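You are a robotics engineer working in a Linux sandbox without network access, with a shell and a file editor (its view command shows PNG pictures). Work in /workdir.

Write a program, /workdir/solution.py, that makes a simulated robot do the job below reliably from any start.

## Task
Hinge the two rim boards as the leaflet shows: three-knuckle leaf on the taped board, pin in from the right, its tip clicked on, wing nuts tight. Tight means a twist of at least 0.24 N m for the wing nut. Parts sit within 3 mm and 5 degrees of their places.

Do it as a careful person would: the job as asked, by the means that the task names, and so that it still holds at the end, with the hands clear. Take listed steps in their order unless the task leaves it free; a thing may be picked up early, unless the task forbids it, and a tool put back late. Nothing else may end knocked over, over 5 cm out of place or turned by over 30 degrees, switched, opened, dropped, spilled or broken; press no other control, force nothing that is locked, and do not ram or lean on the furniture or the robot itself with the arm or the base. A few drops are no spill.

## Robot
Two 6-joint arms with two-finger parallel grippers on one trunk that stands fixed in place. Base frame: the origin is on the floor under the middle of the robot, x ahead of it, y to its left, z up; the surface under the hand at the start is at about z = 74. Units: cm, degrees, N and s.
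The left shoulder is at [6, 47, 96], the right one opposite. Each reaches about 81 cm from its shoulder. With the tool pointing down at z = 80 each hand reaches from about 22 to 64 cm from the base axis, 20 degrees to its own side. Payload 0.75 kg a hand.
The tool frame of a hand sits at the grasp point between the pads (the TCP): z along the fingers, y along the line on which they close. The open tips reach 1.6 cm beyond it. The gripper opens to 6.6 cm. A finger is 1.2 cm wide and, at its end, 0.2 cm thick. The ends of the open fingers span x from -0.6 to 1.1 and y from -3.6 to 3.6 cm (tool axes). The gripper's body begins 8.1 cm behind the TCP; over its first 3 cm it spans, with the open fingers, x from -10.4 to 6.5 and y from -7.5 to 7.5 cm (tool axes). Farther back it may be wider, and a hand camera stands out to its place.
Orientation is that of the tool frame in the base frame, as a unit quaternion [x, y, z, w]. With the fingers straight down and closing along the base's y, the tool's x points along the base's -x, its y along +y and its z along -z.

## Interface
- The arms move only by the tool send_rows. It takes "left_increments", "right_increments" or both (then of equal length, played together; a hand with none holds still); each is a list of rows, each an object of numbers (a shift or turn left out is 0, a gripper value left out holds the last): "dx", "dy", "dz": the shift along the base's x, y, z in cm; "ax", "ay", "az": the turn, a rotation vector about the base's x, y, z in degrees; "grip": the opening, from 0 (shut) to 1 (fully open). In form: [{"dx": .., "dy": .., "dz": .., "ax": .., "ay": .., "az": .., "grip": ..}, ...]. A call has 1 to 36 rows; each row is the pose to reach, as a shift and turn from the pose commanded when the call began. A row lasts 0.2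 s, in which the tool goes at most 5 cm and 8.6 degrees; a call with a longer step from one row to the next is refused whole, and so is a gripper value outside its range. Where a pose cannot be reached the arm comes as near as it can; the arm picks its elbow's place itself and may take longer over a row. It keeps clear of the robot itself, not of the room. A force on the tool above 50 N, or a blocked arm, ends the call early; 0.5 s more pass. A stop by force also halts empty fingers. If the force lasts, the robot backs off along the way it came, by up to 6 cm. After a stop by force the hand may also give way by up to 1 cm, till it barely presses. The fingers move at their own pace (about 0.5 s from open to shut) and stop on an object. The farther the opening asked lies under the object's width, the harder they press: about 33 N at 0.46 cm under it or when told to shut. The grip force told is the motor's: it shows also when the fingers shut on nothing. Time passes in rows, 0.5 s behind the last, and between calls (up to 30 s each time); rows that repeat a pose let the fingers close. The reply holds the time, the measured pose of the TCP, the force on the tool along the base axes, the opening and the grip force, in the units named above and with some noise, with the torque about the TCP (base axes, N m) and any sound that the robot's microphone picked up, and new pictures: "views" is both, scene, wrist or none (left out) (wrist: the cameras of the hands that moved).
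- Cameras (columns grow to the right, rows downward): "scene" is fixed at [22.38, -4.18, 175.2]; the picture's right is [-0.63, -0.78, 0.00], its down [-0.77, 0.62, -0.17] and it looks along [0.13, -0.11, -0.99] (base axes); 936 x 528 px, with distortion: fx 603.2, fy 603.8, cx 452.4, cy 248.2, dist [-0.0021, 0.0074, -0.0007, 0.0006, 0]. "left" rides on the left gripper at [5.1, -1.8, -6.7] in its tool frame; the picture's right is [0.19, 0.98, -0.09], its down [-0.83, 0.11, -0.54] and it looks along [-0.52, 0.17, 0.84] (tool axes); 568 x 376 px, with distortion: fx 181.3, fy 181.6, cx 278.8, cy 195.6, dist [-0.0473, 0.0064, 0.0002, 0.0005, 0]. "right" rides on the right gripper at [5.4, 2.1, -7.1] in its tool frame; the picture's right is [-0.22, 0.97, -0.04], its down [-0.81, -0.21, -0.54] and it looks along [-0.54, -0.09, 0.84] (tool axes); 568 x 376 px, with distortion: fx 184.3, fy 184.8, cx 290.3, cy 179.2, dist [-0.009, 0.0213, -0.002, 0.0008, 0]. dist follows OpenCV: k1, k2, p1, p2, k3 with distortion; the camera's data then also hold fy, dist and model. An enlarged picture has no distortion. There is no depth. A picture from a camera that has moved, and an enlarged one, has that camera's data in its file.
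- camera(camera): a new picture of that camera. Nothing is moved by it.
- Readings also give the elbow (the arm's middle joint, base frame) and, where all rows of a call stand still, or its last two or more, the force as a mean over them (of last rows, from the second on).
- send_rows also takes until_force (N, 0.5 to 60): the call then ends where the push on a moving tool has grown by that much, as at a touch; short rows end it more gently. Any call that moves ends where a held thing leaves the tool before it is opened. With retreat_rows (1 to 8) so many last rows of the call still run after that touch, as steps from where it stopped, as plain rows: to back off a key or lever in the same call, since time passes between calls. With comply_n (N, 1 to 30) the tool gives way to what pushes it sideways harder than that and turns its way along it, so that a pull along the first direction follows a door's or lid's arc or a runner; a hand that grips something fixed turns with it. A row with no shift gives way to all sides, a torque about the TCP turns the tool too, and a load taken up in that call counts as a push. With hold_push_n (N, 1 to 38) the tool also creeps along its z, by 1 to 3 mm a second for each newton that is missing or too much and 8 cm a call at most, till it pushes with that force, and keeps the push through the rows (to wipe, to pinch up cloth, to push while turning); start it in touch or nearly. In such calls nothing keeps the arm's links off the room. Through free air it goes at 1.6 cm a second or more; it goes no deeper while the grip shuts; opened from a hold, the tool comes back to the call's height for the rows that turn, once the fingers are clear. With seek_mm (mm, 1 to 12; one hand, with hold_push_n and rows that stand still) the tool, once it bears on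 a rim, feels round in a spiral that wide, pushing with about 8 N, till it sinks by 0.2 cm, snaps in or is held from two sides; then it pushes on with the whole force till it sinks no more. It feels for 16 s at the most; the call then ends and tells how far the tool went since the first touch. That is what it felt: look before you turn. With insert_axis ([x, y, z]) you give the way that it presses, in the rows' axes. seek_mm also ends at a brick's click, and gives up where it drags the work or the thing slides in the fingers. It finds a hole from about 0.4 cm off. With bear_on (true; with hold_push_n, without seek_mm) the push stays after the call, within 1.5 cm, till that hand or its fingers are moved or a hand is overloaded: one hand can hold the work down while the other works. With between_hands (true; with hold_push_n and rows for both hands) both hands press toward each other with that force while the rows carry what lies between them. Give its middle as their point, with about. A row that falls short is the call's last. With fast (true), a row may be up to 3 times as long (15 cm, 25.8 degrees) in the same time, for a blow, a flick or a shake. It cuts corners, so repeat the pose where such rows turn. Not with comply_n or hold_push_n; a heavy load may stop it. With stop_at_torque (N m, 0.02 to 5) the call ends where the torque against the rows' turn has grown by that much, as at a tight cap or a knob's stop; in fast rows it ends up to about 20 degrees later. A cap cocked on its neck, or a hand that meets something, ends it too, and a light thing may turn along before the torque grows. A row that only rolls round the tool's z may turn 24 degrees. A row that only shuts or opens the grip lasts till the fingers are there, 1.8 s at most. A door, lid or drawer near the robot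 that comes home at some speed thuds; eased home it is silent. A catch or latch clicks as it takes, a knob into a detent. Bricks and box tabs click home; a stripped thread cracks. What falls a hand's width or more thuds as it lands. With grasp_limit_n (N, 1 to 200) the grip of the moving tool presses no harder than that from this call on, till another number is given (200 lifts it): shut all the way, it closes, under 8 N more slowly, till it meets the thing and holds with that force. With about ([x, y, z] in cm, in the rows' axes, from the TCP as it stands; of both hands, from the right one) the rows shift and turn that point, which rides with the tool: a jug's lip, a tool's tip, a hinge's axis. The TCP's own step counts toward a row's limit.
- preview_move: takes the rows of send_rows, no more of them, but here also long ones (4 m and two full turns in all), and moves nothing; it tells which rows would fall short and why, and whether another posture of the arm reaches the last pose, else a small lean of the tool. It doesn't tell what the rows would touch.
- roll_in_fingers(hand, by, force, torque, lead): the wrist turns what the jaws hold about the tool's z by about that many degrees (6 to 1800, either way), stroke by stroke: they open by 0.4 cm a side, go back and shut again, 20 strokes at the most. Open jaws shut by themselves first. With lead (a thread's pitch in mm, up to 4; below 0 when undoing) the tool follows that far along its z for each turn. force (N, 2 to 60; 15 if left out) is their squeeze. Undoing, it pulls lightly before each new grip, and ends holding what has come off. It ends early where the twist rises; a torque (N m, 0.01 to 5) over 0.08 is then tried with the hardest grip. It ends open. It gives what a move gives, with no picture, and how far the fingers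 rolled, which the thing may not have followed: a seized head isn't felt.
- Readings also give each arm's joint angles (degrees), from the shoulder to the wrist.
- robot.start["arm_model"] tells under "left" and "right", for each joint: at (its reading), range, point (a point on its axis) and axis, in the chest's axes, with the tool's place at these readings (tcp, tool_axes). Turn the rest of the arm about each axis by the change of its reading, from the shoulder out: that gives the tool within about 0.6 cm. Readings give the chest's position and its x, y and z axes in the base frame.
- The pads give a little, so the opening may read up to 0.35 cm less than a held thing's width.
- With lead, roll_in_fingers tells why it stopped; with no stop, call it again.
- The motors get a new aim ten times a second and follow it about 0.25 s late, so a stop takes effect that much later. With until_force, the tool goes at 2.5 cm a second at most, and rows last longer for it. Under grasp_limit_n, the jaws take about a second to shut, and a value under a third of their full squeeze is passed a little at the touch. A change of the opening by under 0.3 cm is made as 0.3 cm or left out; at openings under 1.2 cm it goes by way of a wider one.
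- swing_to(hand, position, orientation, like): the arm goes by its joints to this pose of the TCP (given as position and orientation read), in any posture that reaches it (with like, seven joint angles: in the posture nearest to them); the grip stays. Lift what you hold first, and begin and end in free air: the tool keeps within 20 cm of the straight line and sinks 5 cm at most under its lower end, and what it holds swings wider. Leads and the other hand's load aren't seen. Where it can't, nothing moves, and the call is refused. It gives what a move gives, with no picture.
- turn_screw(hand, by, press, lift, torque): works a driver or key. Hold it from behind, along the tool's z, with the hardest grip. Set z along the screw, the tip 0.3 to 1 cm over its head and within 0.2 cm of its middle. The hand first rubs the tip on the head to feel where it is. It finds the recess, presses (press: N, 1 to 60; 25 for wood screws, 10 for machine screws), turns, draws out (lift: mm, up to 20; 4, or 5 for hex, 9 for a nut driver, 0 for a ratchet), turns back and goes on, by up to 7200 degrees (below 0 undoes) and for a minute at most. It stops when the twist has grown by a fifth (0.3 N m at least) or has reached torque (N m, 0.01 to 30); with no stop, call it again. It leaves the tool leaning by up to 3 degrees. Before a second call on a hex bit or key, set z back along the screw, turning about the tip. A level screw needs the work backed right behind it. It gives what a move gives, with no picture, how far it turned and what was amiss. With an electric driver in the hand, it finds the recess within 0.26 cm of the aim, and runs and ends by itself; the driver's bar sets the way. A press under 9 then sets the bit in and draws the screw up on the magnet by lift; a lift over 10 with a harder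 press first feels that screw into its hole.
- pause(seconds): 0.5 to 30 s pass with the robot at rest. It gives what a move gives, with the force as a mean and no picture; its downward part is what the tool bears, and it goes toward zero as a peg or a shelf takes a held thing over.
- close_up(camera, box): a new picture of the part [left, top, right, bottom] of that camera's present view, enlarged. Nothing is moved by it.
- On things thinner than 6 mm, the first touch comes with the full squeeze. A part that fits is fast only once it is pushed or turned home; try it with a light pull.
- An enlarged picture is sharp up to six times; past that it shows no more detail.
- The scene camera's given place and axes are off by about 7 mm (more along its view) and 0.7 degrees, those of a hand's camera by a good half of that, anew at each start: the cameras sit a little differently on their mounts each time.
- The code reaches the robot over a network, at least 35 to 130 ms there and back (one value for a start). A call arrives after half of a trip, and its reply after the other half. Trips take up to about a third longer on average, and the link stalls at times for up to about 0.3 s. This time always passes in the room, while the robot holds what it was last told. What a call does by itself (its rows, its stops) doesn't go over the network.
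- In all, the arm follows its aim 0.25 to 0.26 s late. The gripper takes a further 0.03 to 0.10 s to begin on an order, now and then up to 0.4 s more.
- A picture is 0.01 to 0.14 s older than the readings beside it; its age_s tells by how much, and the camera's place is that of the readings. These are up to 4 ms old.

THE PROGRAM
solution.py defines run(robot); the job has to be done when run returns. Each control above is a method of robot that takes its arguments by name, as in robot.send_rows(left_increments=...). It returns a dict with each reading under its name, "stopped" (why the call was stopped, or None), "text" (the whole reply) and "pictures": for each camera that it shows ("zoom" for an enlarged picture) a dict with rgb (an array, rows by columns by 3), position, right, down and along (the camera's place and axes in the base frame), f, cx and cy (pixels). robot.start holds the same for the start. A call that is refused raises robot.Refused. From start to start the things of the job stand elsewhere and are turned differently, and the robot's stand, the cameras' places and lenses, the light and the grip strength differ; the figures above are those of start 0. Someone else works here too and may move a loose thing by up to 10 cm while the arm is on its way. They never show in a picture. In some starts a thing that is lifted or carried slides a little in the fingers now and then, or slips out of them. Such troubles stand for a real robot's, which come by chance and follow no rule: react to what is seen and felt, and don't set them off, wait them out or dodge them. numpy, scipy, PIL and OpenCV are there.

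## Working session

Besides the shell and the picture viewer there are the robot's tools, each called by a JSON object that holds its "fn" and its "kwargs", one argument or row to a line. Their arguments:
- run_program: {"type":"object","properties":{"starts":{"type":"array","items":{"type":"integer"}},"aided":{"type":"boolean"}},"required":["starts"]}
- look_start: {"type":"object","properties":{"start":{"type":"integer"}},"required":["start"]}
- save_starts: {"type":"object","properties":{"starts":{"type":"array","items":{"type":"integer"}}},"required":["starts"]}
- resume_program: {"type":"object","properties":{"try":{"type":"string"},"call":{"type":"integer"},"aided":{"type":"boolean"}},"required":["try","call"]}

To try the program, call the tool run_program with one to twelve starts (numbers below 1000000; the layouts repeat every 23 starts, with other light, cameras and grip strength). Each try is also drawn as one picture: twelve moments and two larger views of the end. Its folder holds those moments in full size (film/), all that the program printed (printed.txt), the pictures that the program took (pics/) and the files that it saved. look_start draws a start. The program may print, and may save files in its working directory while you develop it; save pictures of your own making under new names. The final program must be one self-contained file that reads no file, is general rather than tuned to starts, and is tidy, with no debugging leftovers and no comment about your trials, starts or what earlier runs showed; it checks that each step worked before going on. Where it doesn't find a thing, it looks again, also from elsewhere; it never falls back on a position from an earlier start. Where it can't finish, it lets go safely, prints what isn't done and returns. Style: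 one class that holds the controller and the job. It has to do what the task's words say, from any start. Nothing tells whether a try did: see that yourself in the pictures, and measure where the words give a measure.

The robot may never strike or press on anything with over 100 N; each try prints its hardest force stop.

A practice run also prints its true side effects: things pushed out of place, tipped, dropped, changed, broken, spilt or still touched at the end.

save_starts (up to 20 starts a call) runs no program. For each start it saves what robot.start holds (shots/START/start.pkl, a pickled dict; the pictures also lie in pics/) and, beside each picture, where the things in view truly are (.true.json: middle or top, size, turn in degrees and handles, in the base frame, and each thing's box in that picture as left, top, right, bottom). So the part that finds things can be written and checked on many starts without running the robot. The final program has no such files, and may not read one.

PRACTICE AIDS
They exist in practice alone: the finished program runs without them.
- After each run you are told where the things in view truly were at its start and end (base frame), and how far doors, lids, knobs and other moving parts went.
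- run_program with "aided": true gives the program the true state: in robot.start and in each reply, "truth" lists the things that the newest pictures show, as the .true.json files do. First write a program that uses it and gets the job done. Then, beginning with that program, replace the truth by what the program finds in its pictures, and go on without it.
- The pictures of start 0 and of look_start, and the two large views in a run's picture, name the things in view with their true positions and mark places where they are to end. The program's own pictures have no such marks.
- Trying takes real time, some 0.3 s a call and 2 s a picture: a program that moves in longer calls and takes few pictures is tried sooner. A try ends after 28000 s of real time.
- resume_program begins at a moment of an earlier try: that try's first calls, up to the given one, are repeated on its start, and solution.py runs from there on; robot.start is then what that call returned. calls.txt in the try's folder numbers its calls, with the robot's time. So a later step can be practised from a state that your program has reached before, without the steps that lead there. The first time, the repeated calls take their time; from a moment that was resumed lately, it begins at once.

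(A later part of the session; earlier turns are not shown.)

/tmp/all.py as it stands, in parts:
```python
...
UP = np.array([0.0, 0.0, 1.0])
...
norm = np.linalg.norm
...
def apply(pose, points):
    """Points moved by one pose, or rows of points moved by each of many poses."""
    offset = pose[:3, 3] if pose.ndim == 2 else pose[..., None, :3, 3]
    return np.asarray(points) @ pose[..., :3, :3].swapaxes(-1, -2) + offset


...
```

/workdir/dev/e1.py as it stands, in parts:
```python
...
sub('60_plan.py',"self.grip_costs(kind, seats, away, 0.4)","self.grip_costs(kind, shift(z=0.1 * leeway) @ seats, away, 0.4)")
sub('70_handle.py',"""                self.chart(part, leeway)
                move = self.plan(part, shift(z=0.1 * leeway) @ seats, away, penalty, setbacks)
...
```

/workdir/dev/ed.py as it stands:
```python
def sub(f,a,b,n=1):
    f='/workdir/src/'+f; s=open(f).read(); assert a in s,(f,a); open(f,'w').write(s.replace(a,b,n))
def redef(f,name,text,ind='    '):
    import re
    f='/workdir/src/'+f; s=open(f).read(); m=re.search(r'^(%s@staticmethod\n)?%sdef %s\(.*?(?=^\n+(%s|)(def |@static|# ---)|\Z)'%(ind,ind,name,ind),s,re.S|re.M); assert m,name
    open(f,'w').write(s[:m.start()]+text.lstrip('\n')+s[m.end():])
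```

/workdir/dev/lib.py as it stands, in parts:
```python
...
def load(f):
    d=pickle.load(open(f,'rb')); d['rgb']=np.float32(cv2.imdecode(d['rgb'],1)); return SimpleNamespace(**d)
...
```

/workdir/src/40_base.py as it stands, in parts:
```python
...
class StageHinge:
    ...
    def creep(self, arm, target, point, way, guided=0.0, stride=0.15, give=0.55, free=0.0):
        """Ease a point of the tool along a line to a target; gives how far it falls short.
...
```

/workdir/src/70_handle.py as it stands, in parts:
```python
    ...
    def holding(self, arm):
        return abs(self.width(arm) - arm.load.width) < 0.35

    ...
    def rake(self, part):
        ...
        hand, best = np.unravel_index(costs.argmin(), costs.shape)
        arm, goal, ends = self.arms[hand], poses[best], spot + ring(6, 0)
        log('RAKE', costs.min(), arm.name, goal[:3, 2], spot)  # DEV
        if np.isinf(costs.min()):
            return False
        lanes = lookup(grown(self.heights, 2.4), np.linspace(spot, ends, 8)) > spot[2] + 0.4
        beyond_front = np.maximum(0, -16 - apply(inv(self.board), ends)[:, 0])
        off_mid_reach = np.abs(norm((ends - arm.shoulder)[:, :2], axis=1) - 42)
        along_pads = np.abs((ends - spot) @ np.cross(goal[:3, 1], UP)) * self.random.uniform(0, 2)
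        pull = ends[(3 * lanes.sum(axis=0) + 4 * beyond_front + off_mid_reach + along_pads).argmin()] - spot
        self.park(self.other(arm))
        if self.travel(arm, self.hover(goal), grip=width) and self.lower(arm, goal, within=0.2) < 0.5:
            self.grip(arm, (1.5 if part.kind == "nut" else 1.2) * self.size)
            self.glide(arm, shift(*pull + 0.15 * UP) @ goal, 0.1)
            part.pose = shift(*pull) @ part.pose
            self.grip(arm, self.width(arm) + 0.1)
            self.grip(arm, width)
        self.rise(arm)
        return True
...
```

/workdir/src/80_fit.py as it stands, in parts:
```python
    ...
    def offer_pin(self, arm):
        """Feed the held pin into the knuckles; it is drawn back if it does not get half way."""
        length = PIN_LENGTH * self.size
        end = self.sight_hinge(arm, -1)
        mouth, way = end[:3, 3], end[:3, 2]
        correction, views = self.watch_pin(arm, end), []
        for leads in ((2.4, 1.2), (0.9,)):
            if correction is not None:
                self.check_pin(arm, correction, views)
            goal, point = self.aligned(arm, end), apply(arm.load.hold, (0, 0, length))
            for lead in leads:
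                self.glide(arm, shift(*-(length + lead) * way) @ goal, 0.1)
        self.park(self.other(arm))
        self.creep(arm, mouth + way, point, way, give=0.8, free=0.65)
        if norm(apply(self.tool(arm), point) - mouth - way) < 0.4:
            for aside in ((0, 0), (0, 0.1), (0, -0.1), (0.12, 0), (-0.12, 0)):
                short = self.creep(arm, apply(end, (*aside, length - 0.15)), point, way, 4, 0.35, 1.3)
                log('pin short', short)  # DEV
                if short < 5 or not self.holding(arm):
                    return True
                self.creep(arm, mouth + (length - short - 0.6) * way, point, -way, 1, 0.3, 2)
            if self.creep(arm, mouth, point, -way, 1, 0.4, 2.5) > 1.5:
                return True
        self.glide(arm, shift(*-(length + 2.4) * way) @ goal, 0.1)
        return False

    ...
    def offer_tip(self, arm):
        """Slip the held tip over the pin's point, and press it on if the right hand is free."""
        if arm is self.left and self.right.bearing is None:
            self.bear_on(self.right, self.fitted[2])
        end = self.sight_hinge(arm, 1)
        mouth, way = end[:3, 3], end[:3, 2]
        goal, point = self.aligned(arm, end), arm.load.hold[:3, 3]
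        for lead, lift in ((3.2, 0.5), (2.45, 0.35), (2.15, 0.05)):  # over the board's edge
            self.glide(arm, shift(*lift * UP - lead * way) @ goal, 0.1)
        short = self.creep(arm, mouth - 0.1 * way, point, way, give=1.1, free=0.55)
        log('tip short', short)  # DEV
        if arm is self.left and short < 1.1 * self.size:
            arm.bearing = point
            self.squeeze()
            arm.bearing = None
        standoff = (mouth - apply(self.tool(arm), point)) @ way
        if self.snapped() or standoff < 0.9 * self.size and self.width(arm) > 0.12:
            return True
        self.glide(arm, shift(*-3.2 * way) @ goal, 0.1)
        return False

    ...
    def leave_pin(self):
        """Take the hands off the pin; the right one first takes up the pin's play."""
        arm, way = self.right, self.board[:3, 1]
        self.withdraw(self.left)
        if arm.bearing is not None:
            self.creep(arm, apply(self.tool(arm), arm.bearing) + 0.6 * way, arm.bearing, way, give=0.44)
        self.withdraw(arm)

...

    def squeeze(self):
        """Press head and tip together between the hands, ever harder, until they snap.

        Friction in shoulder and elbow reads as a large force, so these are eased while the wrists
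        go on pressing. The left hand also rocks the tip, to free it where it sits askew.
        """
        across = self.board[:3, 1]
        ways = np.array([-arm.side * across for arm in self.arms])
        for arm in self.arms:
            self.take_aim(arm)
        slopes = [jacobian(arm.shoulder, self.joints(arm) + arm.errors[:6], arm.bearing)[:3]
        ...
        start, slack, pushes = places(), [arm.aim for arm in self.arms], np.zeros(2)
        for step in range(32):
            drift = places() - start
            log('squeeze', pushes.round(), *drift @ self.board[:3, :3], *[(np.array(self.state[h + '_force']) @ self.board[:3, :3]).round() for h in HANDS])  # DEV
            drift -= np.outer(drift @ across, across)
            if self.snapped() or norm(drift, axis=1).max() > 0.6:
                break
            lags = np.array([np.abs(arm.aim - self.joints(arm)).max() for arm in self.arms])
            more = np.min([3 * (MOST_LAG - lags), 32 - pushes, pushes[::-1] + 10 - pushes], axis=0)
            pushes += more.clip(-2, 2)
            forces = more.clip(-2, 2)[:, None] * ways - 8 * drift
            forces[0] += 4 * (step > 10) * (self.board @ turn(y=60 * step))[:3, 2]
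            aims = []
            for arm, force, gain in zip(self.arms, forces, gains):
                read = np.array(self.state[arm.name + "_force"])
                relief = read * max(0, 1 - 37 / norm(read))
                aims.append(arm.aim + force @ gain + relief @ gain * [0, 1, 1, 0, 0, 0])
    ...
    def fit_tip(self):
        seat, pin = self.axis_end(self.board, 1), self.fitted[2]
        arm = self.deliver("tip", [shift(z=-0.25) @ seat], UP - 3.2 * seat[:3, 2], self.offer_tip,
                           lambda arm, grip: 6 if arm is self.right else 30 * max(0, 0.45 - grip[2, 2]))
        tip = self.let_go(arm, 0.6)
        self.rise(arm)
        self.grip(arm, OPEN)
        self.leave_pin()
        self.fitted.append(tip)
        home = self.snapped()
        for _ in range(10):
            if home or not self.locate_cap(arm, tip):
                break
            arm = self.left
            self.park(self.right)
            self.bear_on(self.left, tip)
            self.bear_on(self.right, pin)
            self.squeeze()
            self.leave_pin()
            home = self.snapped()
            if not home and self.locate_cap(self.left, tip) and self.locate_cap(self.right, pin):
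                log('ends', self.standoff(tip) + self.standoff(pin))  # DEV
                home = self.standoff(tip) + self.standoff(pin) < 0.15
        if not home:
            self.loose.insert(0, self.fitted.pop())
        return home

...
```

View /workdir/dev/a.jpg

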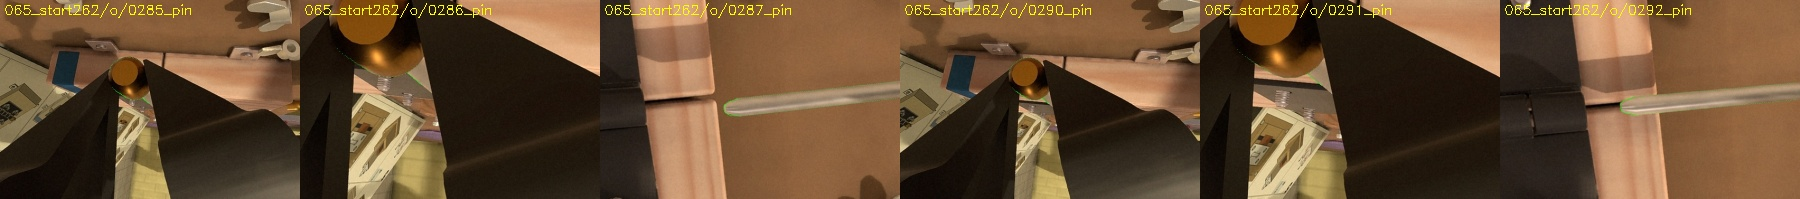

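```bash
cd /workdir && for r in "224 276" "293 322" "339 368"; do set -- $r; awk -v a=$1 -v b=$2 '{n=$1; sub("#","",n); if (n+0>=a && n+0<=b) print}' runs/065_start262/out.txt | grep creep | tr -d '[]' | awk 'NR%2==1 {printf "%.2f/%s/%.1f ", $3,$6,$8}'; echo; done; awk '$1>=339 && $1<=367 && $2==-1 && $1%3==0' runs/065_start262/lags.txt | python3 -c "
import sys,numpy as np
np.set_printoptions(precision=2,suppress=True,linewidth=200)
for l in sys.stdin:
    a=np.array(l.split(),float); print(int(a[0]),a[8:14],a[8:14]-a[2:8])"
```

```text
2.01/0.08/3.2 2.07/0.08/3.2 1.90/0.08/2.6 1.92/0.18/1.8 1.73/0.02/1.9 1.62/0.25/1.2 1.70/0.33/1.0 1.66/0.33/1.0 1.78/0.53/1.2 1.75/0.48/1.3 1.69/0.38/1.4 1.50/0.23/1.5 1.49/0.22/1.7 1.48/0.37/1.7 1.49/0.32/1.9 1.38/0.41/2.1 1.31/0.21/2.3 1.18/0.17/2.4 1.16/0.11/2.3 0.97/0.04/2.3 0.81/-0.27/2.2 0.81/-0.09/2.2 0.55/0.05/2.3 0.56/0.08/2.0 0.17/-0.43/1.5 0.08/-0.5/1.1 
1.97/0.15/0.4 1.97/0.15/0.6 1.81/0.22/0.7 1.77/0.03/0.6 1.87/0.22/0.6 1.84/0.23/0.9 1.77/0.34/1.0 1.76/0.29/1.2 1.70/0.44/1.4 1.61/0.23/1.6 1.56/0.11/1.5 1.59/0.38/1.6 1.55/0.14/1.1 1.59/0.51/0.8 1.49/0.17/0.8 
2.04/0.14/0.4 1.97/0.22/0.5 1.85/0.09/0.3 1.81/-0.07/0.4 1.92/0.52/0.3 1.85/0.38/0.6 1.83/0.41/0.8 1.85/0.38/1.1 1.76/0.38/1.4 1.76/0.39/1.7 1.73/0.17/1.8 1.63/0.36/2.0 1.63/0.29/2.1 1.61/0.38/2.6 1.68/0.44/2.7 
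339 [ 24.58  48.39  73.17  56.09  43.41 -99.69] [-0.14  0.37  0.57 -0.87 -0.19  0.68]
342 [ 24.66  48.43  73.38  56.45  43.53 -99.9 ] [-0.11  0.51  0.85 -0.02 -0.14 -0.16]
345 [ 24.76  48.48  72.97  56.21  43.55 -99.58] [-0.13  0.37  1.26  0.52 -0.43 -0.84]
348 [ 24.92  48.48  73.47  55.84  43.12 -99.24] [-0.14  0.28  1.06  0.14 -0.32 -0.33]
351 [ 24.93  48.79  72.56  54.98  43.7  -98.09] [-0.15  0.88  0.15  0.16 -0.11 -0.09]
354 [ 25.08  48.73  71.84  53.65  44.22 -96.52] [-0.18  1.1   0.55 -0.17 -0.02 -0.14]
357 [ 25.26  48.69  71.66  53.17  44.32 -95.79] [-0.2   1.51  0.49  0.01 -0.07 -0.18]
360 [ 25.35  48.6   70.98  51.98  44.93 -94.21] [-0.3   1.76  0.48 -0.18  0.16  0.06]
363 [ 25.58  48.62  70.67  50.82  45.2  -92.73] [-0.15  2.14  0.46 -0.58 -0.05  0.42]
366 [ 25.76  48.61  70.6   50.51  45.21 -92.13] [-0.18  2.58  0.31  0.21 -0.19 -0.31]
```

```bash
cd /workdir && python3 - <<'E'
import sys; sys.path.insert(0,'dev')
from ed import *
sub('80_fit.py','''                short = self.creep(arm, apply(end, (*aside, length - 0.15)), point, way, 4, 0.35, 1.3)
''','''                short = self.creep(arm, apply(end, (*aside, length - 0.55)), point, way, 3.6, 0.35, 1.3)
                if short < 0.1:
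                    self.creep(arm, mouth + (length - 0.15) * way, point, way, 1, 0.25, 0.5)
''')
sub('80_fit.py','if short < 5 or not self.holding(arm):','if short < 4.6 or not self.holding(arm):')
sub('80_fit.py','mouth + (length - short - 0.6) * way','mouth + (length - short - 1) * way')
sub('80_fit.py','arm.bearing, way, give=0.44)','arm.bearing, way, give=0.29)')
sub('80_fit.py','''    def squeeze(self):
        """Press head and tip together between the hands, ever harder, until they snap.
''','''    def squeeze(self, most):
        """Press head and tip together between the hands until they snap, adding up to most newtons.
''')
sub('80_fit.py','32 - pushes,','most - pushes,')
sub('80_fit.py','''            arm.bearing = point
            self.squeeze()
''','''            arm.bearing = point
            self.squeeze(18)
''')
sub('80_fit.py','''        for _ in range(10):
            if home or''','''        for attempt in range(10):
            if home or''')
sub('80_fit.py','            self.squeeze()\n','            self.squeeze(min(20 + 3 * attempt, 32))\n')
E
for r in 062_start233 065_start256 062_start234 065_start257 062_start237 065_start260; do echo "$r: $(grep RAKE runs/$r/out.txt | tr -d '[]' | awk '{printf "%s(%.0f,%.0f) ", $1,$8,$9}')"; done; for b in 062 063 065; do echo $b $(cat runs/$b*/out.txt | grep -c RAKE); done
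```

```text
062_start233: #706(65,-20) #933(59,-10) #955(58,-11) 
065_start256: #777(59,-10) #791(54,-8) #805(57,-14) #1038(65,-20) #1059(64,-21) 
062_start234: #779(63,-6) 
065_start257: #797(63,-6) #812(65,-12) #1014(66,-12) #1035(65,-13) #1054(64,-14) 
062_start237: #1163(60,-8) #1182(60,-8) 
065_start260: #994(60,-8) #1012(57,-5) #1029(56,-5) #1045(51,-5) 
062 22
063 14
065 21
```

```bash
cd /workdir && python3 - <<'E'
import sys; sys.path.insert(0,'dev')
from ed import *
sub('70_handle.py','''        along_pads = np.abs((ends - spot) @ np.cross(goal[:3, 1], UP)) * self.random.uniform(0, 2)
''','''        along_pads = np.abs((ends - spot) @ np.cross(goal[:3, 1], UP))
        along_pads *= self.random.uniform(0, 2) * (norm((spot - arm.shoulder)[:2]) < 56)
''')
E
python3 -c "
import numpy as np
for p in [(38.9,-4.5),(63,-6),(59,-10),(54,-8),(60,-8),(56,-5),(51,-5),(65,-20)]: print(p, round(np.hypot(p[0]-6,p[1]+47)), end='; ')"; python3 - <<'E'
import pickle,sys
sys.path.insert(0,'/workdir/dev')
for r in ('063_start240','065_start257','065_start260','065_start256'):
    n,d=pickle.load(open(f'/workdir/runs/{r}/ck_s0.pkl','rb')); print(r,[a.shoulder.round() for a in d['arms']])
E
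grep -h RAKE runs/063_start240/out.txt runs/065_start{256,257,260,254,255,281}/out.txt | tr -d '[]' | awk '{printf "%s%.2f(%.0f,%.0f) ", substr($4,1,1),$7,$8,$9}'
```

```text
(38.9, -4.5) 54; (63, -6) 70; (59, -10) 65; (54, -8) 62; (60, -8) 67; (56, -5) 65; (51, -5) 62; (65, -20) 65; 063_start240 [array([ 6., 47., 96.]), array([  6., -47.,  96.])]
065_start257 [array([ 6., 47., 96.]), array([  6., -47.,  96.])]
065_start260 [array([ 6., 47., 96.]), array([  6., -47.,  96.])]
065_start256 [array([ 6., 47., 96.]), array([  6., -47.,  96.])]
r-0.97(44,-4) r-0.97(45,-5) r-0.98(39,-5) r-0.98(39,-5) r-1.00(39,-5) r-1.00(39,-5) r-0.97(39,-5) r-0.87(59,-10) r-0.91(54,-8) r-0.91(57,-14) r-0.87(65,-20) r-0.91(64,-21) r-0.71(63,-6) r-0.71(65,-12) r-0.71(66,-12) r-0.77(65,-13) r-0.87(64,-14) r-0.77(60,-8) r-0.82(57,-5) r-0.82(56,-5) r-0.87(51,-5) r-0.98(40,-10) r-0.94(24,-20) r-0.77(55,1) r-0.87(56,-6) r-0.98(26,-13) r-0.94(46,-3) 
```

```bash
cd /workdir && python3 dev/final.py && cp solution.py dev/solution_final1.py && grep -nE "DEV|pickle|open\(|log\(|show\(|checkpoint" solution.py | grep -v "np.log"; tail -48 solution.py
```

```text
unused def __init__
unused globals []
undefined set()
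2130 lines; >100: 47 >110: []
                return True
            if not self.look_at(arm, nut.pose[:3, 3], 7) or self.locate_nut(arm, nut) is None:
                break
        self.fitted.pop()
        self.survey()
        return False

    # ------------------------------------------------------------ the whole job

    def agenda(self):
        """The steps in the leaflet's order; each gives True once it is seen to be done."""
        steps = [("three-knuckle leaf on the taped board", lambda: self.fit_leaf("leaf3")),
                 ("two-knuckle leaf on the other board", lambda: self.fit_leaf("leaf2")),
                 ("pin in from the right", self.fit_pin), ("tip clicked on", self.fit_tip)]
        for (row, x), (hand, y) in product((("far", STUD_X), ("near", -STUD_X)),
                                           (("left", STUD_Y), ("right", -STUD_Y))):
            steps.append((f"{row} {hand} wing nut tight", lambda x=x, y=y: self.fit_nut(x, y)))
        return steps + [("pin's head home", self.settle_pin)]

    def prepare(self):
        self.find_board()
        self.calibrate()
        self.align_scene()
        self.survey()

    def assemble(self):
        for name, step in self.agenda():
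            if not any(step() for _ in range(4)):
                raise RuntimeError(f"four attempts failed at: {name}")
            self.done += 1

    def run(self):
        try:
            self.prepare()
            self.assemble()
        except (RuntimeError, ValueError, self.robot.Refused) as error:
            print(f"Stopped: {error}.")
            print("Not done:", "; ".join(name for name, _ in self.agenda()[self.done:]))
        for arm in self.arms:
            try:
                self.unload(arm)
                self.park(arm)
            except (RuntimeError, ValueError, self.robot.Refused) as error:
                print(f"The {arm.name} hand could not be taken clear: {error}.")


def run(robot):
    StageHinge(robot).run()
```

{"fn": "run_program", "kwargs": {
  "starts": [263,264,265,266,267,269,270,271,272,273,275,282]
}}

```text
start 263: the program ran to its end; ended at 2576 s after 1298 calls; force stops 0; side effects: none; picture: runs/066_start263/film.png
truly, at the start (base frame, cm): three-knuckle stage hinge leaf middle [29.7, 20.9, 76.7], turned 1.0 degrees; two-knuckle stage hinge leaf middle [41.6, 19.0, 76.7], turned 61.0 degrees; ball-head pin middle [31.5, -6.1, 75.6], turned -13.0 degrees; pin tip middle [30.1, 4.1, 74.8], turned -66.0 degrees; wing nut middle [38.7, -4.6, 74.7], turned 126.0 degrees; wing nut middle [41.6, -15.4, 74.7], turned -167.0 degrees; wing nut middle [43.9, -4.0, 74.7], turned 129.0 degrees; wing nut middle [56.4, -13.0, 74.7], turned -39.0 degrees; pin rest middle [31.3, -6.3, 75.0], turned -103.0 degrees; leaf rest middle [35.6, 20.3, 75.0], turned -100.0 degrees; cross screwdriver middle [39.8, 36.7, 75.5], turned 2.0 degrees; cross-head screw middle [34.7, 42.9, 76.0], turned -78.0 degrees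; cross-head screw middle [38.2, 43.6, 76.0], turned -78.0 degrees; cross-head screw middle [41.6, 44.3, 76.0], turned -78.0 degrees; screw block middle [39.9, 44.0, 75.0], turned -78.0 degrees; cross-head screw middle [45.1, 45.1, 76.0], turned -78.0 degrees
truly, at the end (base frame, cm): three-knuckle stage hinge leaf middle [49.3, 6.8, 78.9], turned -81.0 degrees; two-knuckle stage hinge leaf middle [44.6, 6.1, 78.9], turned -81.0 degrees; ball-head pin middle [47.0, 6.0, 79.0], turned -171.0 degrees; pin tip middle [46.0, 12.1, 79.0], turned -175.0 degrees; wing nut middle [43.9, 2.8, 79.4], turned 56.0 degrees; wing nut middle [50.1, 10.1, 79.4], turned 58.0 degrees; wing nut middle [51.1, 3.9, 79.4], turned 96.0 degrees; wing nut middle [42.9, 8.9, 79.4], turned -91.0 degrees; cross-head screw middle [34.7, 42.9, 76.0], turned -78.0 degrees; cross-head screw middle [38.2, 43.6, 76.0], turned -78.0 degrees; wedge middle [23.7, 56.0, 74.9], turned -2.0 degrees; cross-head screw middle [41.6, 44.3, 76.0], turned -78.0 degrees; screw block middle [39.9, 44.0, 75.0], turned -78.0 degrees; cross screwdriver middle [39.8, 36.7, 75.5], turned 2.0 degrees; cross-head screw middle [45.1, 45.1, 76.0], turned -78.0 degrees; eye hook middle [22.5, 71.6, 76.2], turned -103.0 degrees

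start 264: the program ran to its end; ended at 2499 s after 1313 calls; force stops 0; side effects: none; picture: runs/066_start264/film.png
truly, at the start (base frame, cm): three-knuckle stage hinge leaf middle [42.8, 12.8, 76.5], turned 101.0 degrees; two-knuckle stage hinge leaf middle [52.8, 20.3, 76.5], turned -63.0 degrees; ball-head pin middle [32.2, -12.2, 75.5], turned -176.0 degrees; pin tip middle [33.6, 4.6, 74.9], turned -140.0 degrees; wing nut middle [39.1, -9.4, 74.6], turned 30.0 degrees; wing nut middle [47.7, -19.7, 74.6], turned -180.0 degrees; wing nut middle [54.3, -13.9, 74.6], turned 160.0 degrees; wing nut middle [43.4, -17.1, 74.6], turned -89.0 degrees; leaf rest middle [48.0, 16.4, 74.8], turned -55.0 degrees; pin rest middle [32.3, -12.4, 74.9], turned -86.0 degrees; cross screwdriver middle [48.0, 30.3, 75.5], turned -6.0 degrees; cross-head screw middle [53.1, 39.0, 76.0], turned -84.0 degrees
truly, at the end (base frame, cm): three-knuckle stage hinge leaf middle [55.1, -0.8, 78.7], turned -95.0 degrees; two-knuckle stage hinge leaf middle [50.5, -0.5, 78.7], turned -94.0 degrees; ball-head pin middle [52.8, -1.0, 78.8], turned 176.0 degrees; pin tip middle [53.2, 5.2, 78.8], turned -4.0 degrees; wing nut middle [49.5, 2.5, 79.1], turned 164.0 degrees; wing nut middle [56.2, -4.0, 79.1], turned 143.0 degrees; wing nut middle [49.0, -3.6, 79.1], turned 138.0 degrees; wing nut middle [56.6, 2.1, 79.1], turned -105.0 degrees; wedge middle [43.5, 44.5, 74.8], turned -29.0 degrees; eye hook middle [39.3, 67.2, 76.2], turned -79.0 degrees; cross screwdriver middle [48.0, 30.3, 75.5], turned -6.0 degrees; cross-head screw middle [53.1, 39.0, 76.0], turned -84.0 degrees; cross-head screw middle [56.8, 39.4, 76.0], turned -84.0 degrees; screw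 block middle [58.6, 39.6, 75.0], turned -84.0 degrees; cross-head screw middle [60.5, 39.8, 76.0], turned -84.0 degrees; pin rest middle [32.3, -12.4, 74.9], turned -86.0 degrees

start 265: the program ran to its end; ended at 2585 s after 1458 calls; force stops 0; side effects: none; picture: runs/066_start265/film.png
truly, at the start (base frame, cm): three-knuckle stage hinge leaf middle [55.6, 16.9, 77.2], turned -131.0 degrees; two-knuckle stage hinge leaf middle [67.2, 16.4, 77.2], turned 83.0 degrees; ball-head pin middle [37.4, -13.0, 76.2], turned -6.0 degrees; pin tip middle [46.0, 7.1, 75.6], turned -65.0 degrees; wing nut middle [49.1, -16.9, 75.4], turned -118.0 degrees; wing nut middle [41.7, -24.3, 75.4], turned -6.0 degrees; wing nut middle [56.0, -14.1, 75.4], turned 40.0 degrees; wing nut middle [60.1, -30.0, 75.4], turned -174.0 degrees; pin rest middle [37.6, -13.6, 75.7], turned -148.0 degrees; cross screwdriver middle [57.6, 26.1, 76.2], turned -11.0 degrees; leaf rest middle [62.0, 16.3, 75.6], turned -93.0 degrees; cross-head screw middle [54.1, 35.8, 76.7], turned -114.0 degrees; cross-head screw middle [57.3, 34.4, 76.7], turned -114.0 degrees; cross-head screw middle [60.5, 33.0, 76.7], turned -114.0 degrees; screw block middle [58.9, 33.7, 75.7], turned -114.0 degrees; wedge middle [48.5, 43.4, 75.6], turned 21.0 degrees
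truly, at the end (base frame, cm): three-knuckle stage hinge leaf middle [57.5, -5.3, 79.3], turned -99.0 degrees; two-knuckle stage hinge leaf middle [53.2, -4.6, 79.3], turned -99.0 degrees; ball-head pin middle [55.3, -5.3, 79.4], turned 171.0 degrees; pin tip middle [56.2, 0.5, 79.4], turned -8.0 degrees; wing nut middle [51.5, -7.4, 79.7], turned -71.0 degrees; wing nut middle [58.3, -8.4, 79.7], turned -86.0 degrees; wing nut middle [59.2, -2.6, 79.7], turned -63.0 degrees; wing nut middle [52.4, -1.6, 79.7], turned -89.0 degrees; wedge middle [48.5, 43.4, 75.6], turned 21.0 degrees; cross-head screw middle [54.1, 35.8, 76.7], turned -114.0 degrees; cross-head screw middle [57.3, 34.4, 76.7], turned -114.0 degrees; eye hook middle [53.0, 66.7, 76.9], turned -72.0 degrees; screw block middle [58.9, 33.7, 75.7], turned -114.0 degrees; pin rest middle [37.6, -13.6, 75.7], turned -148.0 degrees; cross-head screw middle [60.5, 33.0, 76.7], turned -114.0 degrees; cross screwdriver middle [57.6, 26.1, 76.2], turned -11.0 degrees

start 266: the program ran to its end; ended at 2014 s after 1077 calls; force stops 0; side effects: none; picture: runs/066_start266/film.png
truly, at the start (base frame, cm): three-knuckle stage hinge leaf middle [42.5, 23.4, 75.6], turned 150.0 degrees; two-knuckle stage hinge leaf middle [53.1, 22.2, 75.6], turned 126.0 degrees; ball-head pin middle [28.6, -0.1, 74.5], turned -6.0 degrees; pin tip middle [34.2, 15.4, 73.8], turned -32.0 degrees; wing nut middle [31.8, -10.9, 73.7], turned -165.0 degrees; wing nut middle [32.1, -17.5, 73.7], turned 22.0 degrees; wing nut middle [58.4, -10.2, 73.7], turned 66.0 degrees; wing nut middle [40.7, -22.3, 73.7], turned 104.0 degrees; pin rest middle [28.6, -0.3, 74.0], turned -96.0 degrees; leaf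 rest middle [47.9, 22.3, 74.0], turned -96.0 degrees; cross screwdriver middle [49.3, 32.2, 74.6], turned -8.0 degrees
truly, at the end (base frame, cm): three-knuckle stage hinge leaf middle [49.8, -0.2, 77.4], turned -99.0 degrees; two-knuckle stage hinge leaf middle [45.7, 0.3, 77.4], turned -98.0 degrees; ball-head pin middle [47.7, -0.2, 77.4], turned 171.0 degrees; pin tip middle [48.6, 5.2, 77.4], turned -4.0 degrees; wing nut middle [45.0, 3.2, 77.8], turned 9.0 degrees; wing nut middle [51.3, 2.3, 77.8], turned 19.0 degrees; wing nut middle [44.3, -2.2, 77.8], turned -67.0 degrees; wing nut middle [50.6, -3.1, 77.8], turned -78.0 degrees; cross-head screw middle [46.3, 41.0, 75.0], turned -89.0 degrees; wedge middle [45.4, 51.6, 73.9], turned -8.0 degrees; cross-head screw middle [49.7, 41.0, 75.0], turned -89.0 degrees; screw block middle [51.4, 41.1, 74.1], turned -89.0 degrees; eye hook middle [38.6, 69.3, 75.2], turned -128.0 degrees; cross screwdriver middle [49.3, 32.2, 74.6], turned -8.0 degrees; cross-head screw middle [53.1, 41.1, 75.0], turned -89.0 degrees; cross-head screw middle [56.4, 41.1, 75.0], turned -89.0 degrees

start 267: the program ran to its end; ended at 2110 s after 1209 calls; force stops 1, the hardest at 50 N; side effects: none; picture: runs/066_start267/film.png
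truly, at the start (base frame, cm): three-knuckle stage hinge leaf middle [41.7, 23.0, 77.0], turned -45.0 degrees; two-knuckle stage hinge leaf middle [52.6, 25.4, 77.0], turned -66.0 degrees; ball-head pin middle [32.0, -8.8, 75.9], turned -172.0 degrees; pin tip middle [29.7, 6.2, 75.3], turned -151.0 degrees; wing nut middle [36.8, -0.7, 75.0], turned 55.0 degrees; wing nut middle [41.3, -17.4, 75.0], turned 75.0 degrees; wing nut middle [57.4, -9.2, 75.0], turned 166.0 degrees; wing nut middle [47.1, -12.4, 75.0], turned -123.0 degrees; pin rest middle [32.2, -9.1, 75.4], turned -82.0 degrees; leaf rest middle [47.4, 24.0, 75.3], turned -77.0 degrees; cross screwdriver middle [42.2, 33.3, 76.0], turned 9.0 degrees; cross-head screw middle [43.3, 44.9, 76.5], turned -97.0 degrees; cross-head screw middle [47.1, 44.4, 76.5], turned -97.0 degrees
truly, at the end (base frame, cm): three-knuckle stage hinge leaf middle [52.9, 4.4, 79.1], turned -86.0 degrees; two-knuckle stage hinge leaf middle [48.4, 4.0, 79.1], turned -85.0 degrees; ball-head pin middle [50.7, 3.9, 79.1], turned -175.0 degrees; pin tip middle [50.2, 9.8, 79.1], turned 5.0 degrees; wing nut middle [53.9, 7.5, 79.5], turned 36.0 degrees; wing nut middle [47.5, 0.8, 79.5], turned 122.0 degrees; wing nut middle [54.5, 1.5, 79.5], turned 23.0 degrees; wing nut middle [46.9, 6.8, 79.5], turned 66.0 degrees; wedge middle [31.6, 47.9, 75.3], turned 22.0 degrees; eye hook middle [29.7, 59.6, 76.8], turned -57.0 degrees; cross-head screw middle [43.3, 44.9, 76.5], turned -97.0 degrees; cross-head screw middle [47.1, 44.4, 76.5], turned -97.0 degrees; cross screwdriver middle [42.2, 33.3, 76.0], turned 9.0 degrees; screw block middle [49.0, 44.2, 75.4], turned -97.0 degrees; hanger block middle [45.1, 73.4, 79.1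], turned 5.0 degrees; leaf rest middle [47.4, 24.0, 75.3], turned -77.0 degrees

start 269: the program ran to its end; ended at 1701 s after 1097 calls; force stops 0; side effects: none; picture: runs/066_start269/film.png
truly, at the start (base frame, cm): three-knuckle stage hinge leaf middle [46.8, 13.5, 76.4], turned 95.0 degrees; two-knuckle stage hinge leaf middle [60.4, 11.8, 76.4], turned -77.0 degrees; ball-head pin middle [29.8, -19.4, 75.5], turned -10.0 degrees; pin tip middle [38.9, -6.8, 74.7], turned 169.0 degrees; wing nut middle [36.7, -18.3, 74.5], turned -164.0 degrees; wing nut middle [46.0, -34.1, 74.5], turned -23.0 degrees; wing nut middle [48.5, -20.4, 74.5], turned 51.0 degrees; wing nut middle [43.9, -25.1, 74.5], turned -4.0 degrees; leaf rest middle [53.6, 12.6, 74.7], turned -102.0 degrees; cross screwdriver middle [47.9, 24.3, 75.3], turned -12.0 degrees; pin rest middle [29.7, -19.7, 74.9], turned -100.0 degrees; wedge middle [43.5, 37.5, 74.7], turned -27.0 degrees; cross-head screw middle [61.0, 28.6, 75.8], turned -85.0 degrees; screw block middle [62.7, 28.8, 74.8], turned -85.0 degrees; leaflet middle [76.9, -15.2, 86.6], turned -89.0 degrees
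truly, at the end (base frame, cm): three-knuckle stage hinge leaf middle [49.9, -23.4, 74.6], turned -159.0 degrees; two-knuckle stage hinge leaf middle [49.5, -8.8, 78.7], turned -100.0 degrees; ball-head pin middle [54.6, -8.3, 78.5], turned -14.0 degrees; pin tip middle [52.4, -5.4, 78.7], turned 177.0 degrees; wing nut middle [36.7, -18.3, 74.5], turned -164.0 degrees; wing nut middle [46.0, -34.1, 74.5], turned -23.0 degrees; wing nut middle [45.1, -20.1, 74.5], turned 159.0 degrees; wing nut middle [43.7, -25.1, 74.5], turned -28.0 degrees; wedge middle [43.5, 37.5, 74.7], turned -27.0 degrees; eye hook middle [50.2, 52.9, 76.0], turned -73.0 degrees; pin rest middle [29.7, -19.7, 74.9], turned -100.0 degrees; cross screwdriver middle [47.9, 24.3, 75.3], turned -12.0 degrees; hanger block middle [64.3, 59.3, 78.1], turned 170.0 degrees; cross-head screw middle [61.0, 28.6, 75.8], turned -85.0 degrees
Stopped: four attempts failed at: tip clicked on.
Not done: tip clicked on; far left wing nut tight; far right wing nut tight; near left wing nut tight; near right wing nut tight; pin's head home

start 270: the program ran to its end; ended at 2176 s after 1198 calls; force stops 0; side effects: none; picture: runs/066_start270/film.png
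truly, at the start (base frame, cm): three-knuckle stage hinge leaf middle [43.7, 9.5, 77.4], turned 72.0 degrees; two-knuckle stage hinge leaf middle [53.5, 6.8, 77.4], turned -72.0 degrees; ball-head pin middle [26.9, -14.8, 76.4], turned -8.0 degrees; pin tip middle [29.6, 6.1, 75.6], turned -57.0 degrees; wing nut middle [31.3, -23.0, 75.5], turned -5.0 degrees; wing nut middle [25.7, -33.2, 75.5], turned 14.0 degrees; wing nut middle [38.9, -27.5, 75.5], turned -92.0 degrees; wing nut middle [48.1, -33.6, 75.5], turned -64.0 degrees; pin rest middle [26.7, -15.1, 75.8], turned -98.0 degrees; leaf rest middle [48.4, 7.8, 75.7], turned -103.0 degrees; cross screwdriver middle [49.7, 17.8, 76.4], turned -12.0 degrees; cross-head screw middle [50.5, 26.9, 76.9], turned -108.0 degrees; cross-head screw middle [54.1, 25.7, 76.9], turned -108.0 degrees; screw block middle [55.8, 25.1, 75.9], turned -108.0 degrees; cross-head screw middle [57.6, 24.5, 76.9], turned -108.0 degrees
truly, at the end (base frame, cm): three-knuckle stage hinge leaf middle [49.4, -14.3, 79.7], turned -103.0 degrees; two-knuckle stage hinge leaf middle [44.9, -13.4, 79.7], turned -102.0 degrees; ball-head pin middle [47.1, -14.1, 79.8], turned -13.0 degrees; pin tip middle [48.5, -8.1, 79.7], turned 161.0 degrees; wing nut middle [50.1, -17.7, 80.1], turned 92.0 degrees; wing nut middle [42.9, -16.2, 80.1], turned -66.0 degrees; wing nut middle [44.2, -10.1, 80.1], turned -67.0 degrees; wing nut middle [51.3, -11.6, 80.1], turned -152.0 degrees; wedge middle [44.9, 35.4, 75.7], turned -19.0 degrees; eye hook middle [48.8, 54.5, 77.2], turned -114.0 degrees; cross-head screw middle [50.5, 26.9, 76.9], turned -108.0 degrees; pin rest middle [26.9, -15.1, 75.8], turned -98.0 degrees; cross-head screw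 middle [54.1, 25.7, 76.9], turned -108.0 degrees; hanger block middle [62.4, 53.9, 79.5], turned 168.0 degrees; cross screwdriver middle [49.7, 17.8, 76.4], turned -12.0 degrees; screw block middle [55.8, 25.1, 75.9], turned -108.0 degrees

start 271: the program ran to its end; ended at 3326 s after 1926 calls; force stops 0; side effects: none; picture: runs/066_start271/film.png
truly, at the start (base frame, cm): three-knuckle stage hinge leaf middle [48.9, 5.2, 77.1], turned -155.0 degrees; two-knuckle stage hinge leaf middle [60.1, 1.8, 77.1], turned -144.0 degrees; ball-head pin middle [35.4, -15.4, 76.2], turned 21.0 degrees; pin tip middle [35.0, -7.5, 75.6], turned 119.0 degrees; wing nut middle [49.3, -23.7, 75.4], turned 172.0 degrees; wing nut middle [32.8, -27.7, 75.4], turned -42.0 degrees; wing nut middle [46.0, -19.0, 75.4], turned 149.0 degrees; wing nut middle [47.5, -33.8, 75.4], turned 91.0 degrees; pin rest middle [35.4, -15.7, 75.7], turned -69.0 degrees; cross screwdriver middle [53.8, 16.9, 76.4], turned -20.0 degrees; leaf rest middle [55.0, 3.6, 75.6], turned -109.0 degrees; cross-head screw middle [51.1, 28.8, 76.8], turned -114.0 degrees; cross-head screw middle [54.5, 27.3, 76.8], turned -114.0 degrees; cross-head screw middle [57.9, 25.8, 76.8], turned -114.0 degrees; screw block middle [56.2, 26.5, 75.8], turned -114.0 degrees; cross-head screw middle [61.3, 24.3, 76.8], turned -114.0 degrees
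truly, at the end (base frame, cm): three-knuckle stage hinge leaf middle [51.7, -11.4, 79.1], turned -103.0 degrees; two-knuckle stage hinge leaf middle [47.7, -10.6, 79.1], turned -103.0 degrees; ball-head pin middle [49.6, -11.4, 79.2], turned -13.0 degrees; pin tip middle [50.8, -5.9, 79.2], turned -12.0 degrees; wing nut middle [45.9, -13.1, 79.5], turned -98.0 degrees; wing nut middle [53.5, -9.0, 79.5], turned -93.0 degrees; wing nut middle [52.3, -14.5, 79.5], turned -147.0 degrees; wing nut middle [47.1, -7.6, 79.5], turned -111.0 degrees; wedge middle [48.3, 42.9, 75.7], turned -39.0 degrees; eye hook middle [50.5, 57.4, 77.1], turned -107.0 degrees; cross-head screw middle [51.1, 28.8, 76.8], turned -114.0 degrees; pin rest middle [35.5, -15.7, 75.7], turned -68.0 degrees; cross-head screw middle [54.5, 27.3, 76.8], turned -114.0 degrees; screw block middle [56.2, 26.5, 75.8], turned -114.0 degrees; cross-head screw middle [57.9, 25.8, 76.8], turned -114.0 degrees; hanger block middle [64.2, 59.0, 79.4], turned -148.0 degrees

start 272: the program ran to its end; ended at 2354 s after 1329 calls; force stops 0; side effects: none; picture: runs/066_start272/film.png
truly, at the start (base frame, cm): three-knuckle stage hinge leaf middle [49.1, 18.9, 75.9], turned 57.0 degrees; two-knuckle stage hinge leaf middle [58.0, 17.2, 75.9], turned -113.0 degrees; ball-head pin middle [37.7, -5.6, 74.8], turned 6.0 degrees; pin tip middle [42.4, 12.4, 74.0], turned -8.0 degrees; wing nut middle [35.1, -17.4, 73.9], turned -48.0 degrees; wing nut middle [47.5, -13.2, 73.9], turned 81.0 degrees; wing nut middle [56.8, -19.5, 73.9], turned -81.0 degrees; wing nut middle [49.8, -22.5, 73.9], turned 131.0 degrees; pin rest middle [37.7, -5.8, 74.2], turned -84.0 degrees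; leaf rest middle [53.3, 18.2, 74.2], turned -103.0 degrees; cross screwdriver middle [51.1, 36.1, 74.9], turned -39.0 degrees
truly, at the end (base frame, cm): three-knuckle stage hinge leaf middle [55.3, 1.6, 77.9], turned -95.0 degrees; two-knuckle stage hinge leaf middle [50.8, 1.9, 77.9], turned -94.0 degrees; ball-head pin middle [53.0, 1.4, 78.0], turned 177.0 degrees; pin tip middle [53.5, 7.3, 78.0], turned 164.0 degrees; wing nut middle [56.7, 4.4, 78.3], turned -46.0 degrees; wing nut middle [56.3, -1.6, 78.3], turned 42.0 degrees; wing nut middle [49.3, -1.0, 78.3], turned -14.0 degrees; wing nut middle [49.8, 4.9, 78.3], turned 118.0 degrees; wedge middle [45.3, 52.8, 74.2], turned 27.0 degrees; cross screwdriver middle [51.1, 36.1, 74.9], turned -39.0 degrees; cross-head screw middle [53.2, 43.1, 75.4], turned -113.0 degrees; eye hook middle [40.1, 70.8, 75.6], turned -95.0 degrees; cross-head screw middle [56.7, 41.6, 75.4], turned -113.0 degrees; screw block middle [58.5, 40.9, 74.3], turned -113.0 degrees; cross-head screw middle [60.3, 40.2, 75.4], turned -113.0 degrees; cross-head screw middle [63.8, 38.7, 75.4], turned -113.0 degrees

start 273: the program ran to its end; ended at 3129 s after 1625 calls; force stops 1, the hardest at 50 N; side effects: none; picture: runs/066_start273/film.png
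truly, at the start (base frame, cm): three-knuckle stage hinge leaf middle [53.4, 14.7, 76.2], turned -100.0 degrees; two-knuckle stage hinge leaf middle [64.9, 13.7, 76.2], turned 86.0 degrees; ball-head pin middle [38.1, -18.6, 75.2], turned 14.0 degrees; pin tip middle [42.3, 6.4, 74.6], turned 109.0 degrees; wing nut middle [48.7, -20.4, 74.4], turned 46.0 degrees; wing nut middle [40.4, -29.4, 74.4], turned -60.0 degrees; wing nut middle [53.2, -14.3, 74.4], turned 126.0 degrees; wing nut middle [51.5, -27.6, 74.4], turned 55.0 degrees; pin rest middle [38.1, -18.9, 74.7], turned -76.0 degrees; leaf rest middle [58.4, 14.1, 74.7], turned -95.0 degrees; cross screwdriver middle [55.2, 25.1, 75.3], turned -20.0 degrees; cross-head screw middle [54.2, 33.0, 75.8], turned -77.0 degrees; cross-head screw middle [57.7, 33.8, 75.8], turned -77.0 degrees; screw block middle [59.5, 34.2, 74.8], turned -77.0 degrees; cross-head screw middle [61.2, 34.6, 75.8], turned -77.0 degrees
truly, at the end (base frame, cm): three-knuckle stage hinge leaf middle [56.8, -5.4, 78.0], turned -95.0 degrees; two-knuckle stage hinge leaf middle [52.8, -5.1, 78.0], turned -96.0 degrees; ball-head pin middle [54.7, -5.6, 78.1], turned -6.0 degrees; pin tip middle [55.2, -0.4, 78.1], turned -5.0 degrees; wing nut middle [58.2, -2.9, 78.4], turned -10.0 degrees; wing nut middle [57.7, -8.3, 78.4], turned 49.0 degrees; wing nut middle [51.4, -7.7, 78.4], turned -61.0 degrees; wing nut middle [51.9, -2.3, 78.4], turned -29.0 degrees; wedge middle [49.0, 45.3, 74.7], turned 9.0 degrees; eye hook middle [51.5, 57.9, 76.0], turned -121.0 degrees; cross-head screw middle [54.2, 33.0, 75.8], turned -77.0 degrees; pin rest middle [38.1, -18.9, 74.7], turned -76.0 degrees; cross-head screw middle [57.7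, 33.8, 75.8], turned -77.0 degrees; cross screwdriver middle [55.2, 25.1, 75.3], turned -20.0 degrees; screw block middle [59.5, 34.2, 74.8], turned -77.0 degrees; cross-head screw middle [61.2, 34.6, 75.8], turned -77.0 degrees

start 275: the program ran to its end; ended at 2440 s after 1284 calls; force stops 0; side effects: none; picture: runs/066_start275/film.png
truly, at the start (base frame, cm): three-knuckle stage hinge leaf middle [37.2, 18.5, 76.3], turned 91.0 degrees; two-knuckle stage hinge leaf middle [48.9, 19.6, 76.3], turned 73.0 degrees; ball-head pin middle [31.7, -19.8, 75.2], turned 158.0 degrees; pin tip middle [31.8, 2.9, 74.6], turned 147.0 degrees; wing nut middle [33.1, -7.7, 74.4], turned -141.0 degrees; wing nut middle [39.6, -19.0, 74.4], turned -98.0 degrees; wing nut middle [44.9, -12.4, 74.4], turned -87.0 degrees; wing nut middle [46.4, -17.1, 74.4], turned -97.0 degrees; leaf rest middle [43.6, 18.7, 74.6], turned -89.0 degrees; cross screwdriver middle [34.4, 27.8, 75.4], turned 0.0 degrees; pin rest middle [31.9, -20.7, 74.7], turned -59.0 degrees; cross-head screw middle [36.5, 36.5, 75.8], turned -91.0 degrees; cross-head screw middle [40.3, 36.5, 75.8], turned -91.0 degrees; cross-head screw middle [44.1, 36.5, 75.8], turned -91.0 degrees; screw block middle [42.2, 36.5, 74.8], turned -91.0 degrees; cross-head screw middle [47.9, 36.4, 75.8], turned -91.0 degrees
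truly, at the end (base frame, cm): three-knuckle stage hinge leaf middle [47.5, -2.0, 78.3], turned -86.0 degrees; two-knuckle stage hinge leaf middle [43.1, -2.4, 78.3], turned -86.0 degrees; ball-head pin middle [45.4, -2.5, 78.4], turned -176.0 degrees; pin tip middle [44.9, 3.3, 78.4], turned 7.0 degrees; wing nut middle [42.2, -5.4, 78.7], turned 44.0 degrees; wing nut middle [48.5, 1.0, 78.7], turned 69.0 degrees; wing nut middle [49.0, -4.9, 78.7], turned 89.0 degrees; wing nut middle [41.7, 0.4, 78.7], turned 117.0 degrees; wedge middle [27.5, 48.5, 74.6], turned 63.0 degrees; cross-head screw middle [36.5, 36.5, 75.8], turned -91.0 degrees; eye hook middle [30.7, 58.6, 76.1], turned -63.0 degrees; cross-head screw middle [40.3, 36.5, 75.8], turned -91.0 degrees; cross-head screw middle [44.1, 36.5, 75.8], turned -91.0 degrees; screw block middle [42.2, 36.5, 74.8], turned -91.0 degrees; cross screwdriver middle [34.4, 27.8, 75.4], turned 0.0 degrees; cross-head screw middle [47.9, 36.4, 75.8], turned -91.0 degrees

start 282: the program ran to its end; ended at 2746 s after 1413 calls; force stops 0; side effects: none; picture: runs/066_start282/film.png
truly, at the start (base frame, cm): three-knuckle stage hinge leaf middle [55.7, 19.6, 77.3], turned 22.0 degrees; two-knuckle stage hinge leaf middle [65.4, 9.7, 77.3], turned -78.0 degrees; ball-head pin middle [38.6, 1.9, 76.3], turned -10.0 degrees; pin tip middle [53.6, 7.2, 75.7], turned 125.0 degrees; wing nut middle [50.5, -14.8, 75.4], turned 139.0 degrees; wing nut middle [41.6, -22.1, 75.4], turned 169.0 degrees; wing nut middle [52.9, -19.9, 75.4], turned -121.0 degrees; wing nut middle [55.3, -24.3, 75.4], turned -74.0 degrees; pin rest middle [38.4, 2.1, 75.7], turned -148.0 degrees
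truly, at the end (base frame, cm): three-knuckle stage hinge leaf middle [57.2, -7.2, 79.4], turned -125.0 degrees; two-knuckle stage hinge leaf middle [67.1, 8.7, 77.3], turned -79.0 degrees; ball-head pin middle [34.8, -13.0, 75.3], turned -3.0 degrees; pin tip middle [52.0, 6.7, 75.5], turned -53.0 degrees; wing nut middle [50.5, -14.8, 75.4], turned 139.0 degrees; wing nut middle [41.6, -22.1, 75.4], turned 169.0 degrees; wing nut middle [52.9, -19.9, 75.4], turned -121.0 degrees; wing nut middle [55.3, -24.3, 75.4], turned -74.0 degrees
Stopped: the two-knuckle leaf could not be picked up.
Not done: two-knuckle leaf on the other board; pin in from the right; tip clicked on; far left wing nut tight; far right wing nut tight; near left wing nut tight; near right wing nut tight; pin's head home
```

View /workdir/runs/066_start269/film.png

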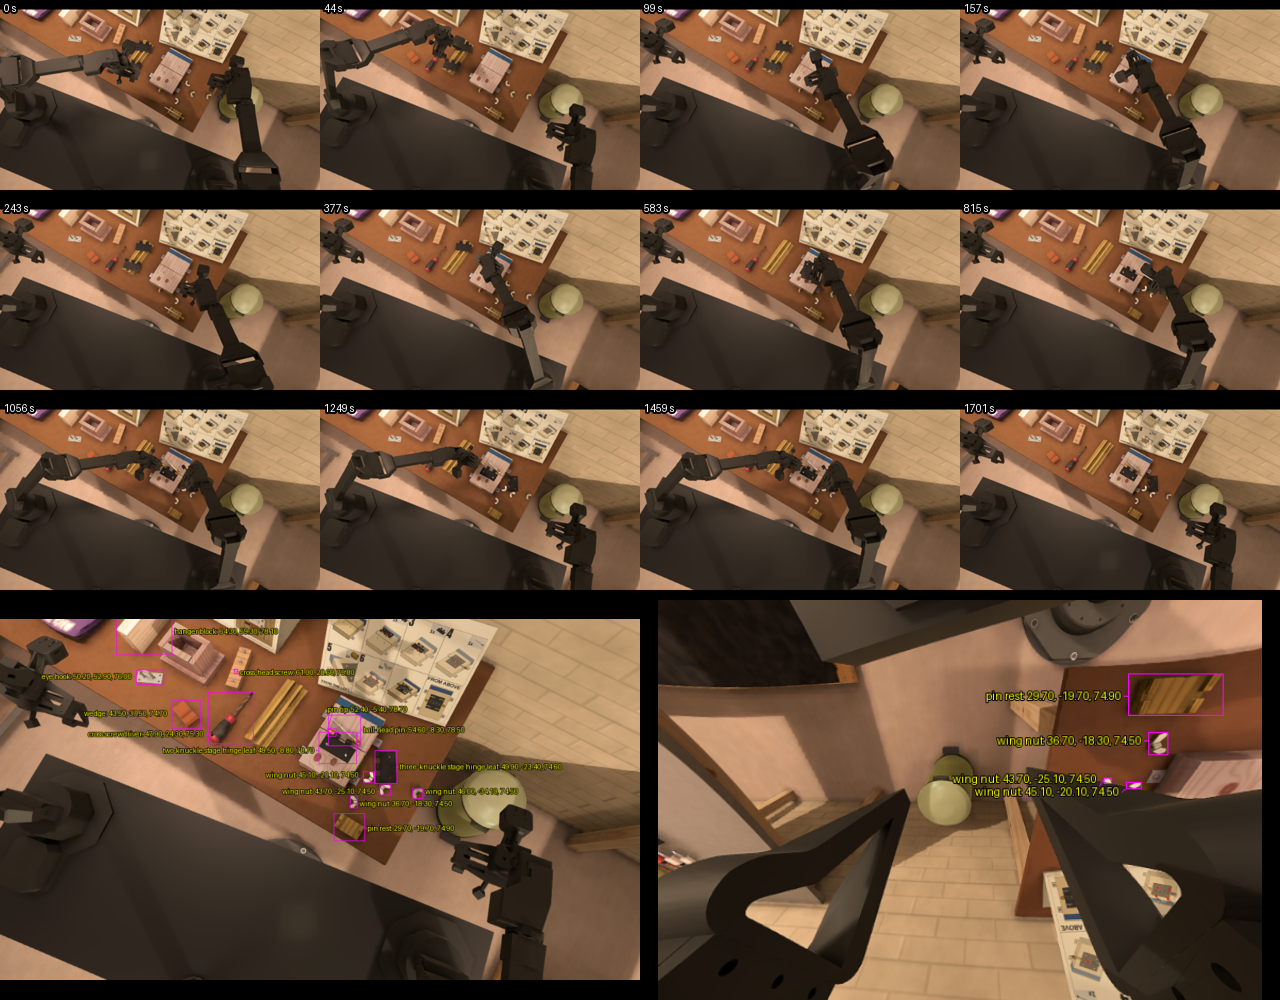

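```bash
cd /workdir; ls runs/066_start269; ls runs/066_start269/pics | wc -l; ls runs/066_start269/pics | sed -n '100,104p'; sed -n '100,103p' runs/066_start269/calls.txt | cut -c1-200; ls runs/066_start282/pics | wc -l
```

```text
calls.txt
film
film.png
pics
printed.txt
solution.py
322
1018_zoom.png
101_zoom.json
101_zoom.png
1029_zoom.json
1029_zoom.png
100 298.9 s send_rows
101 302.3 s send_rows
102 302.4 s close_up
103 304.3 s send_rows
920
```

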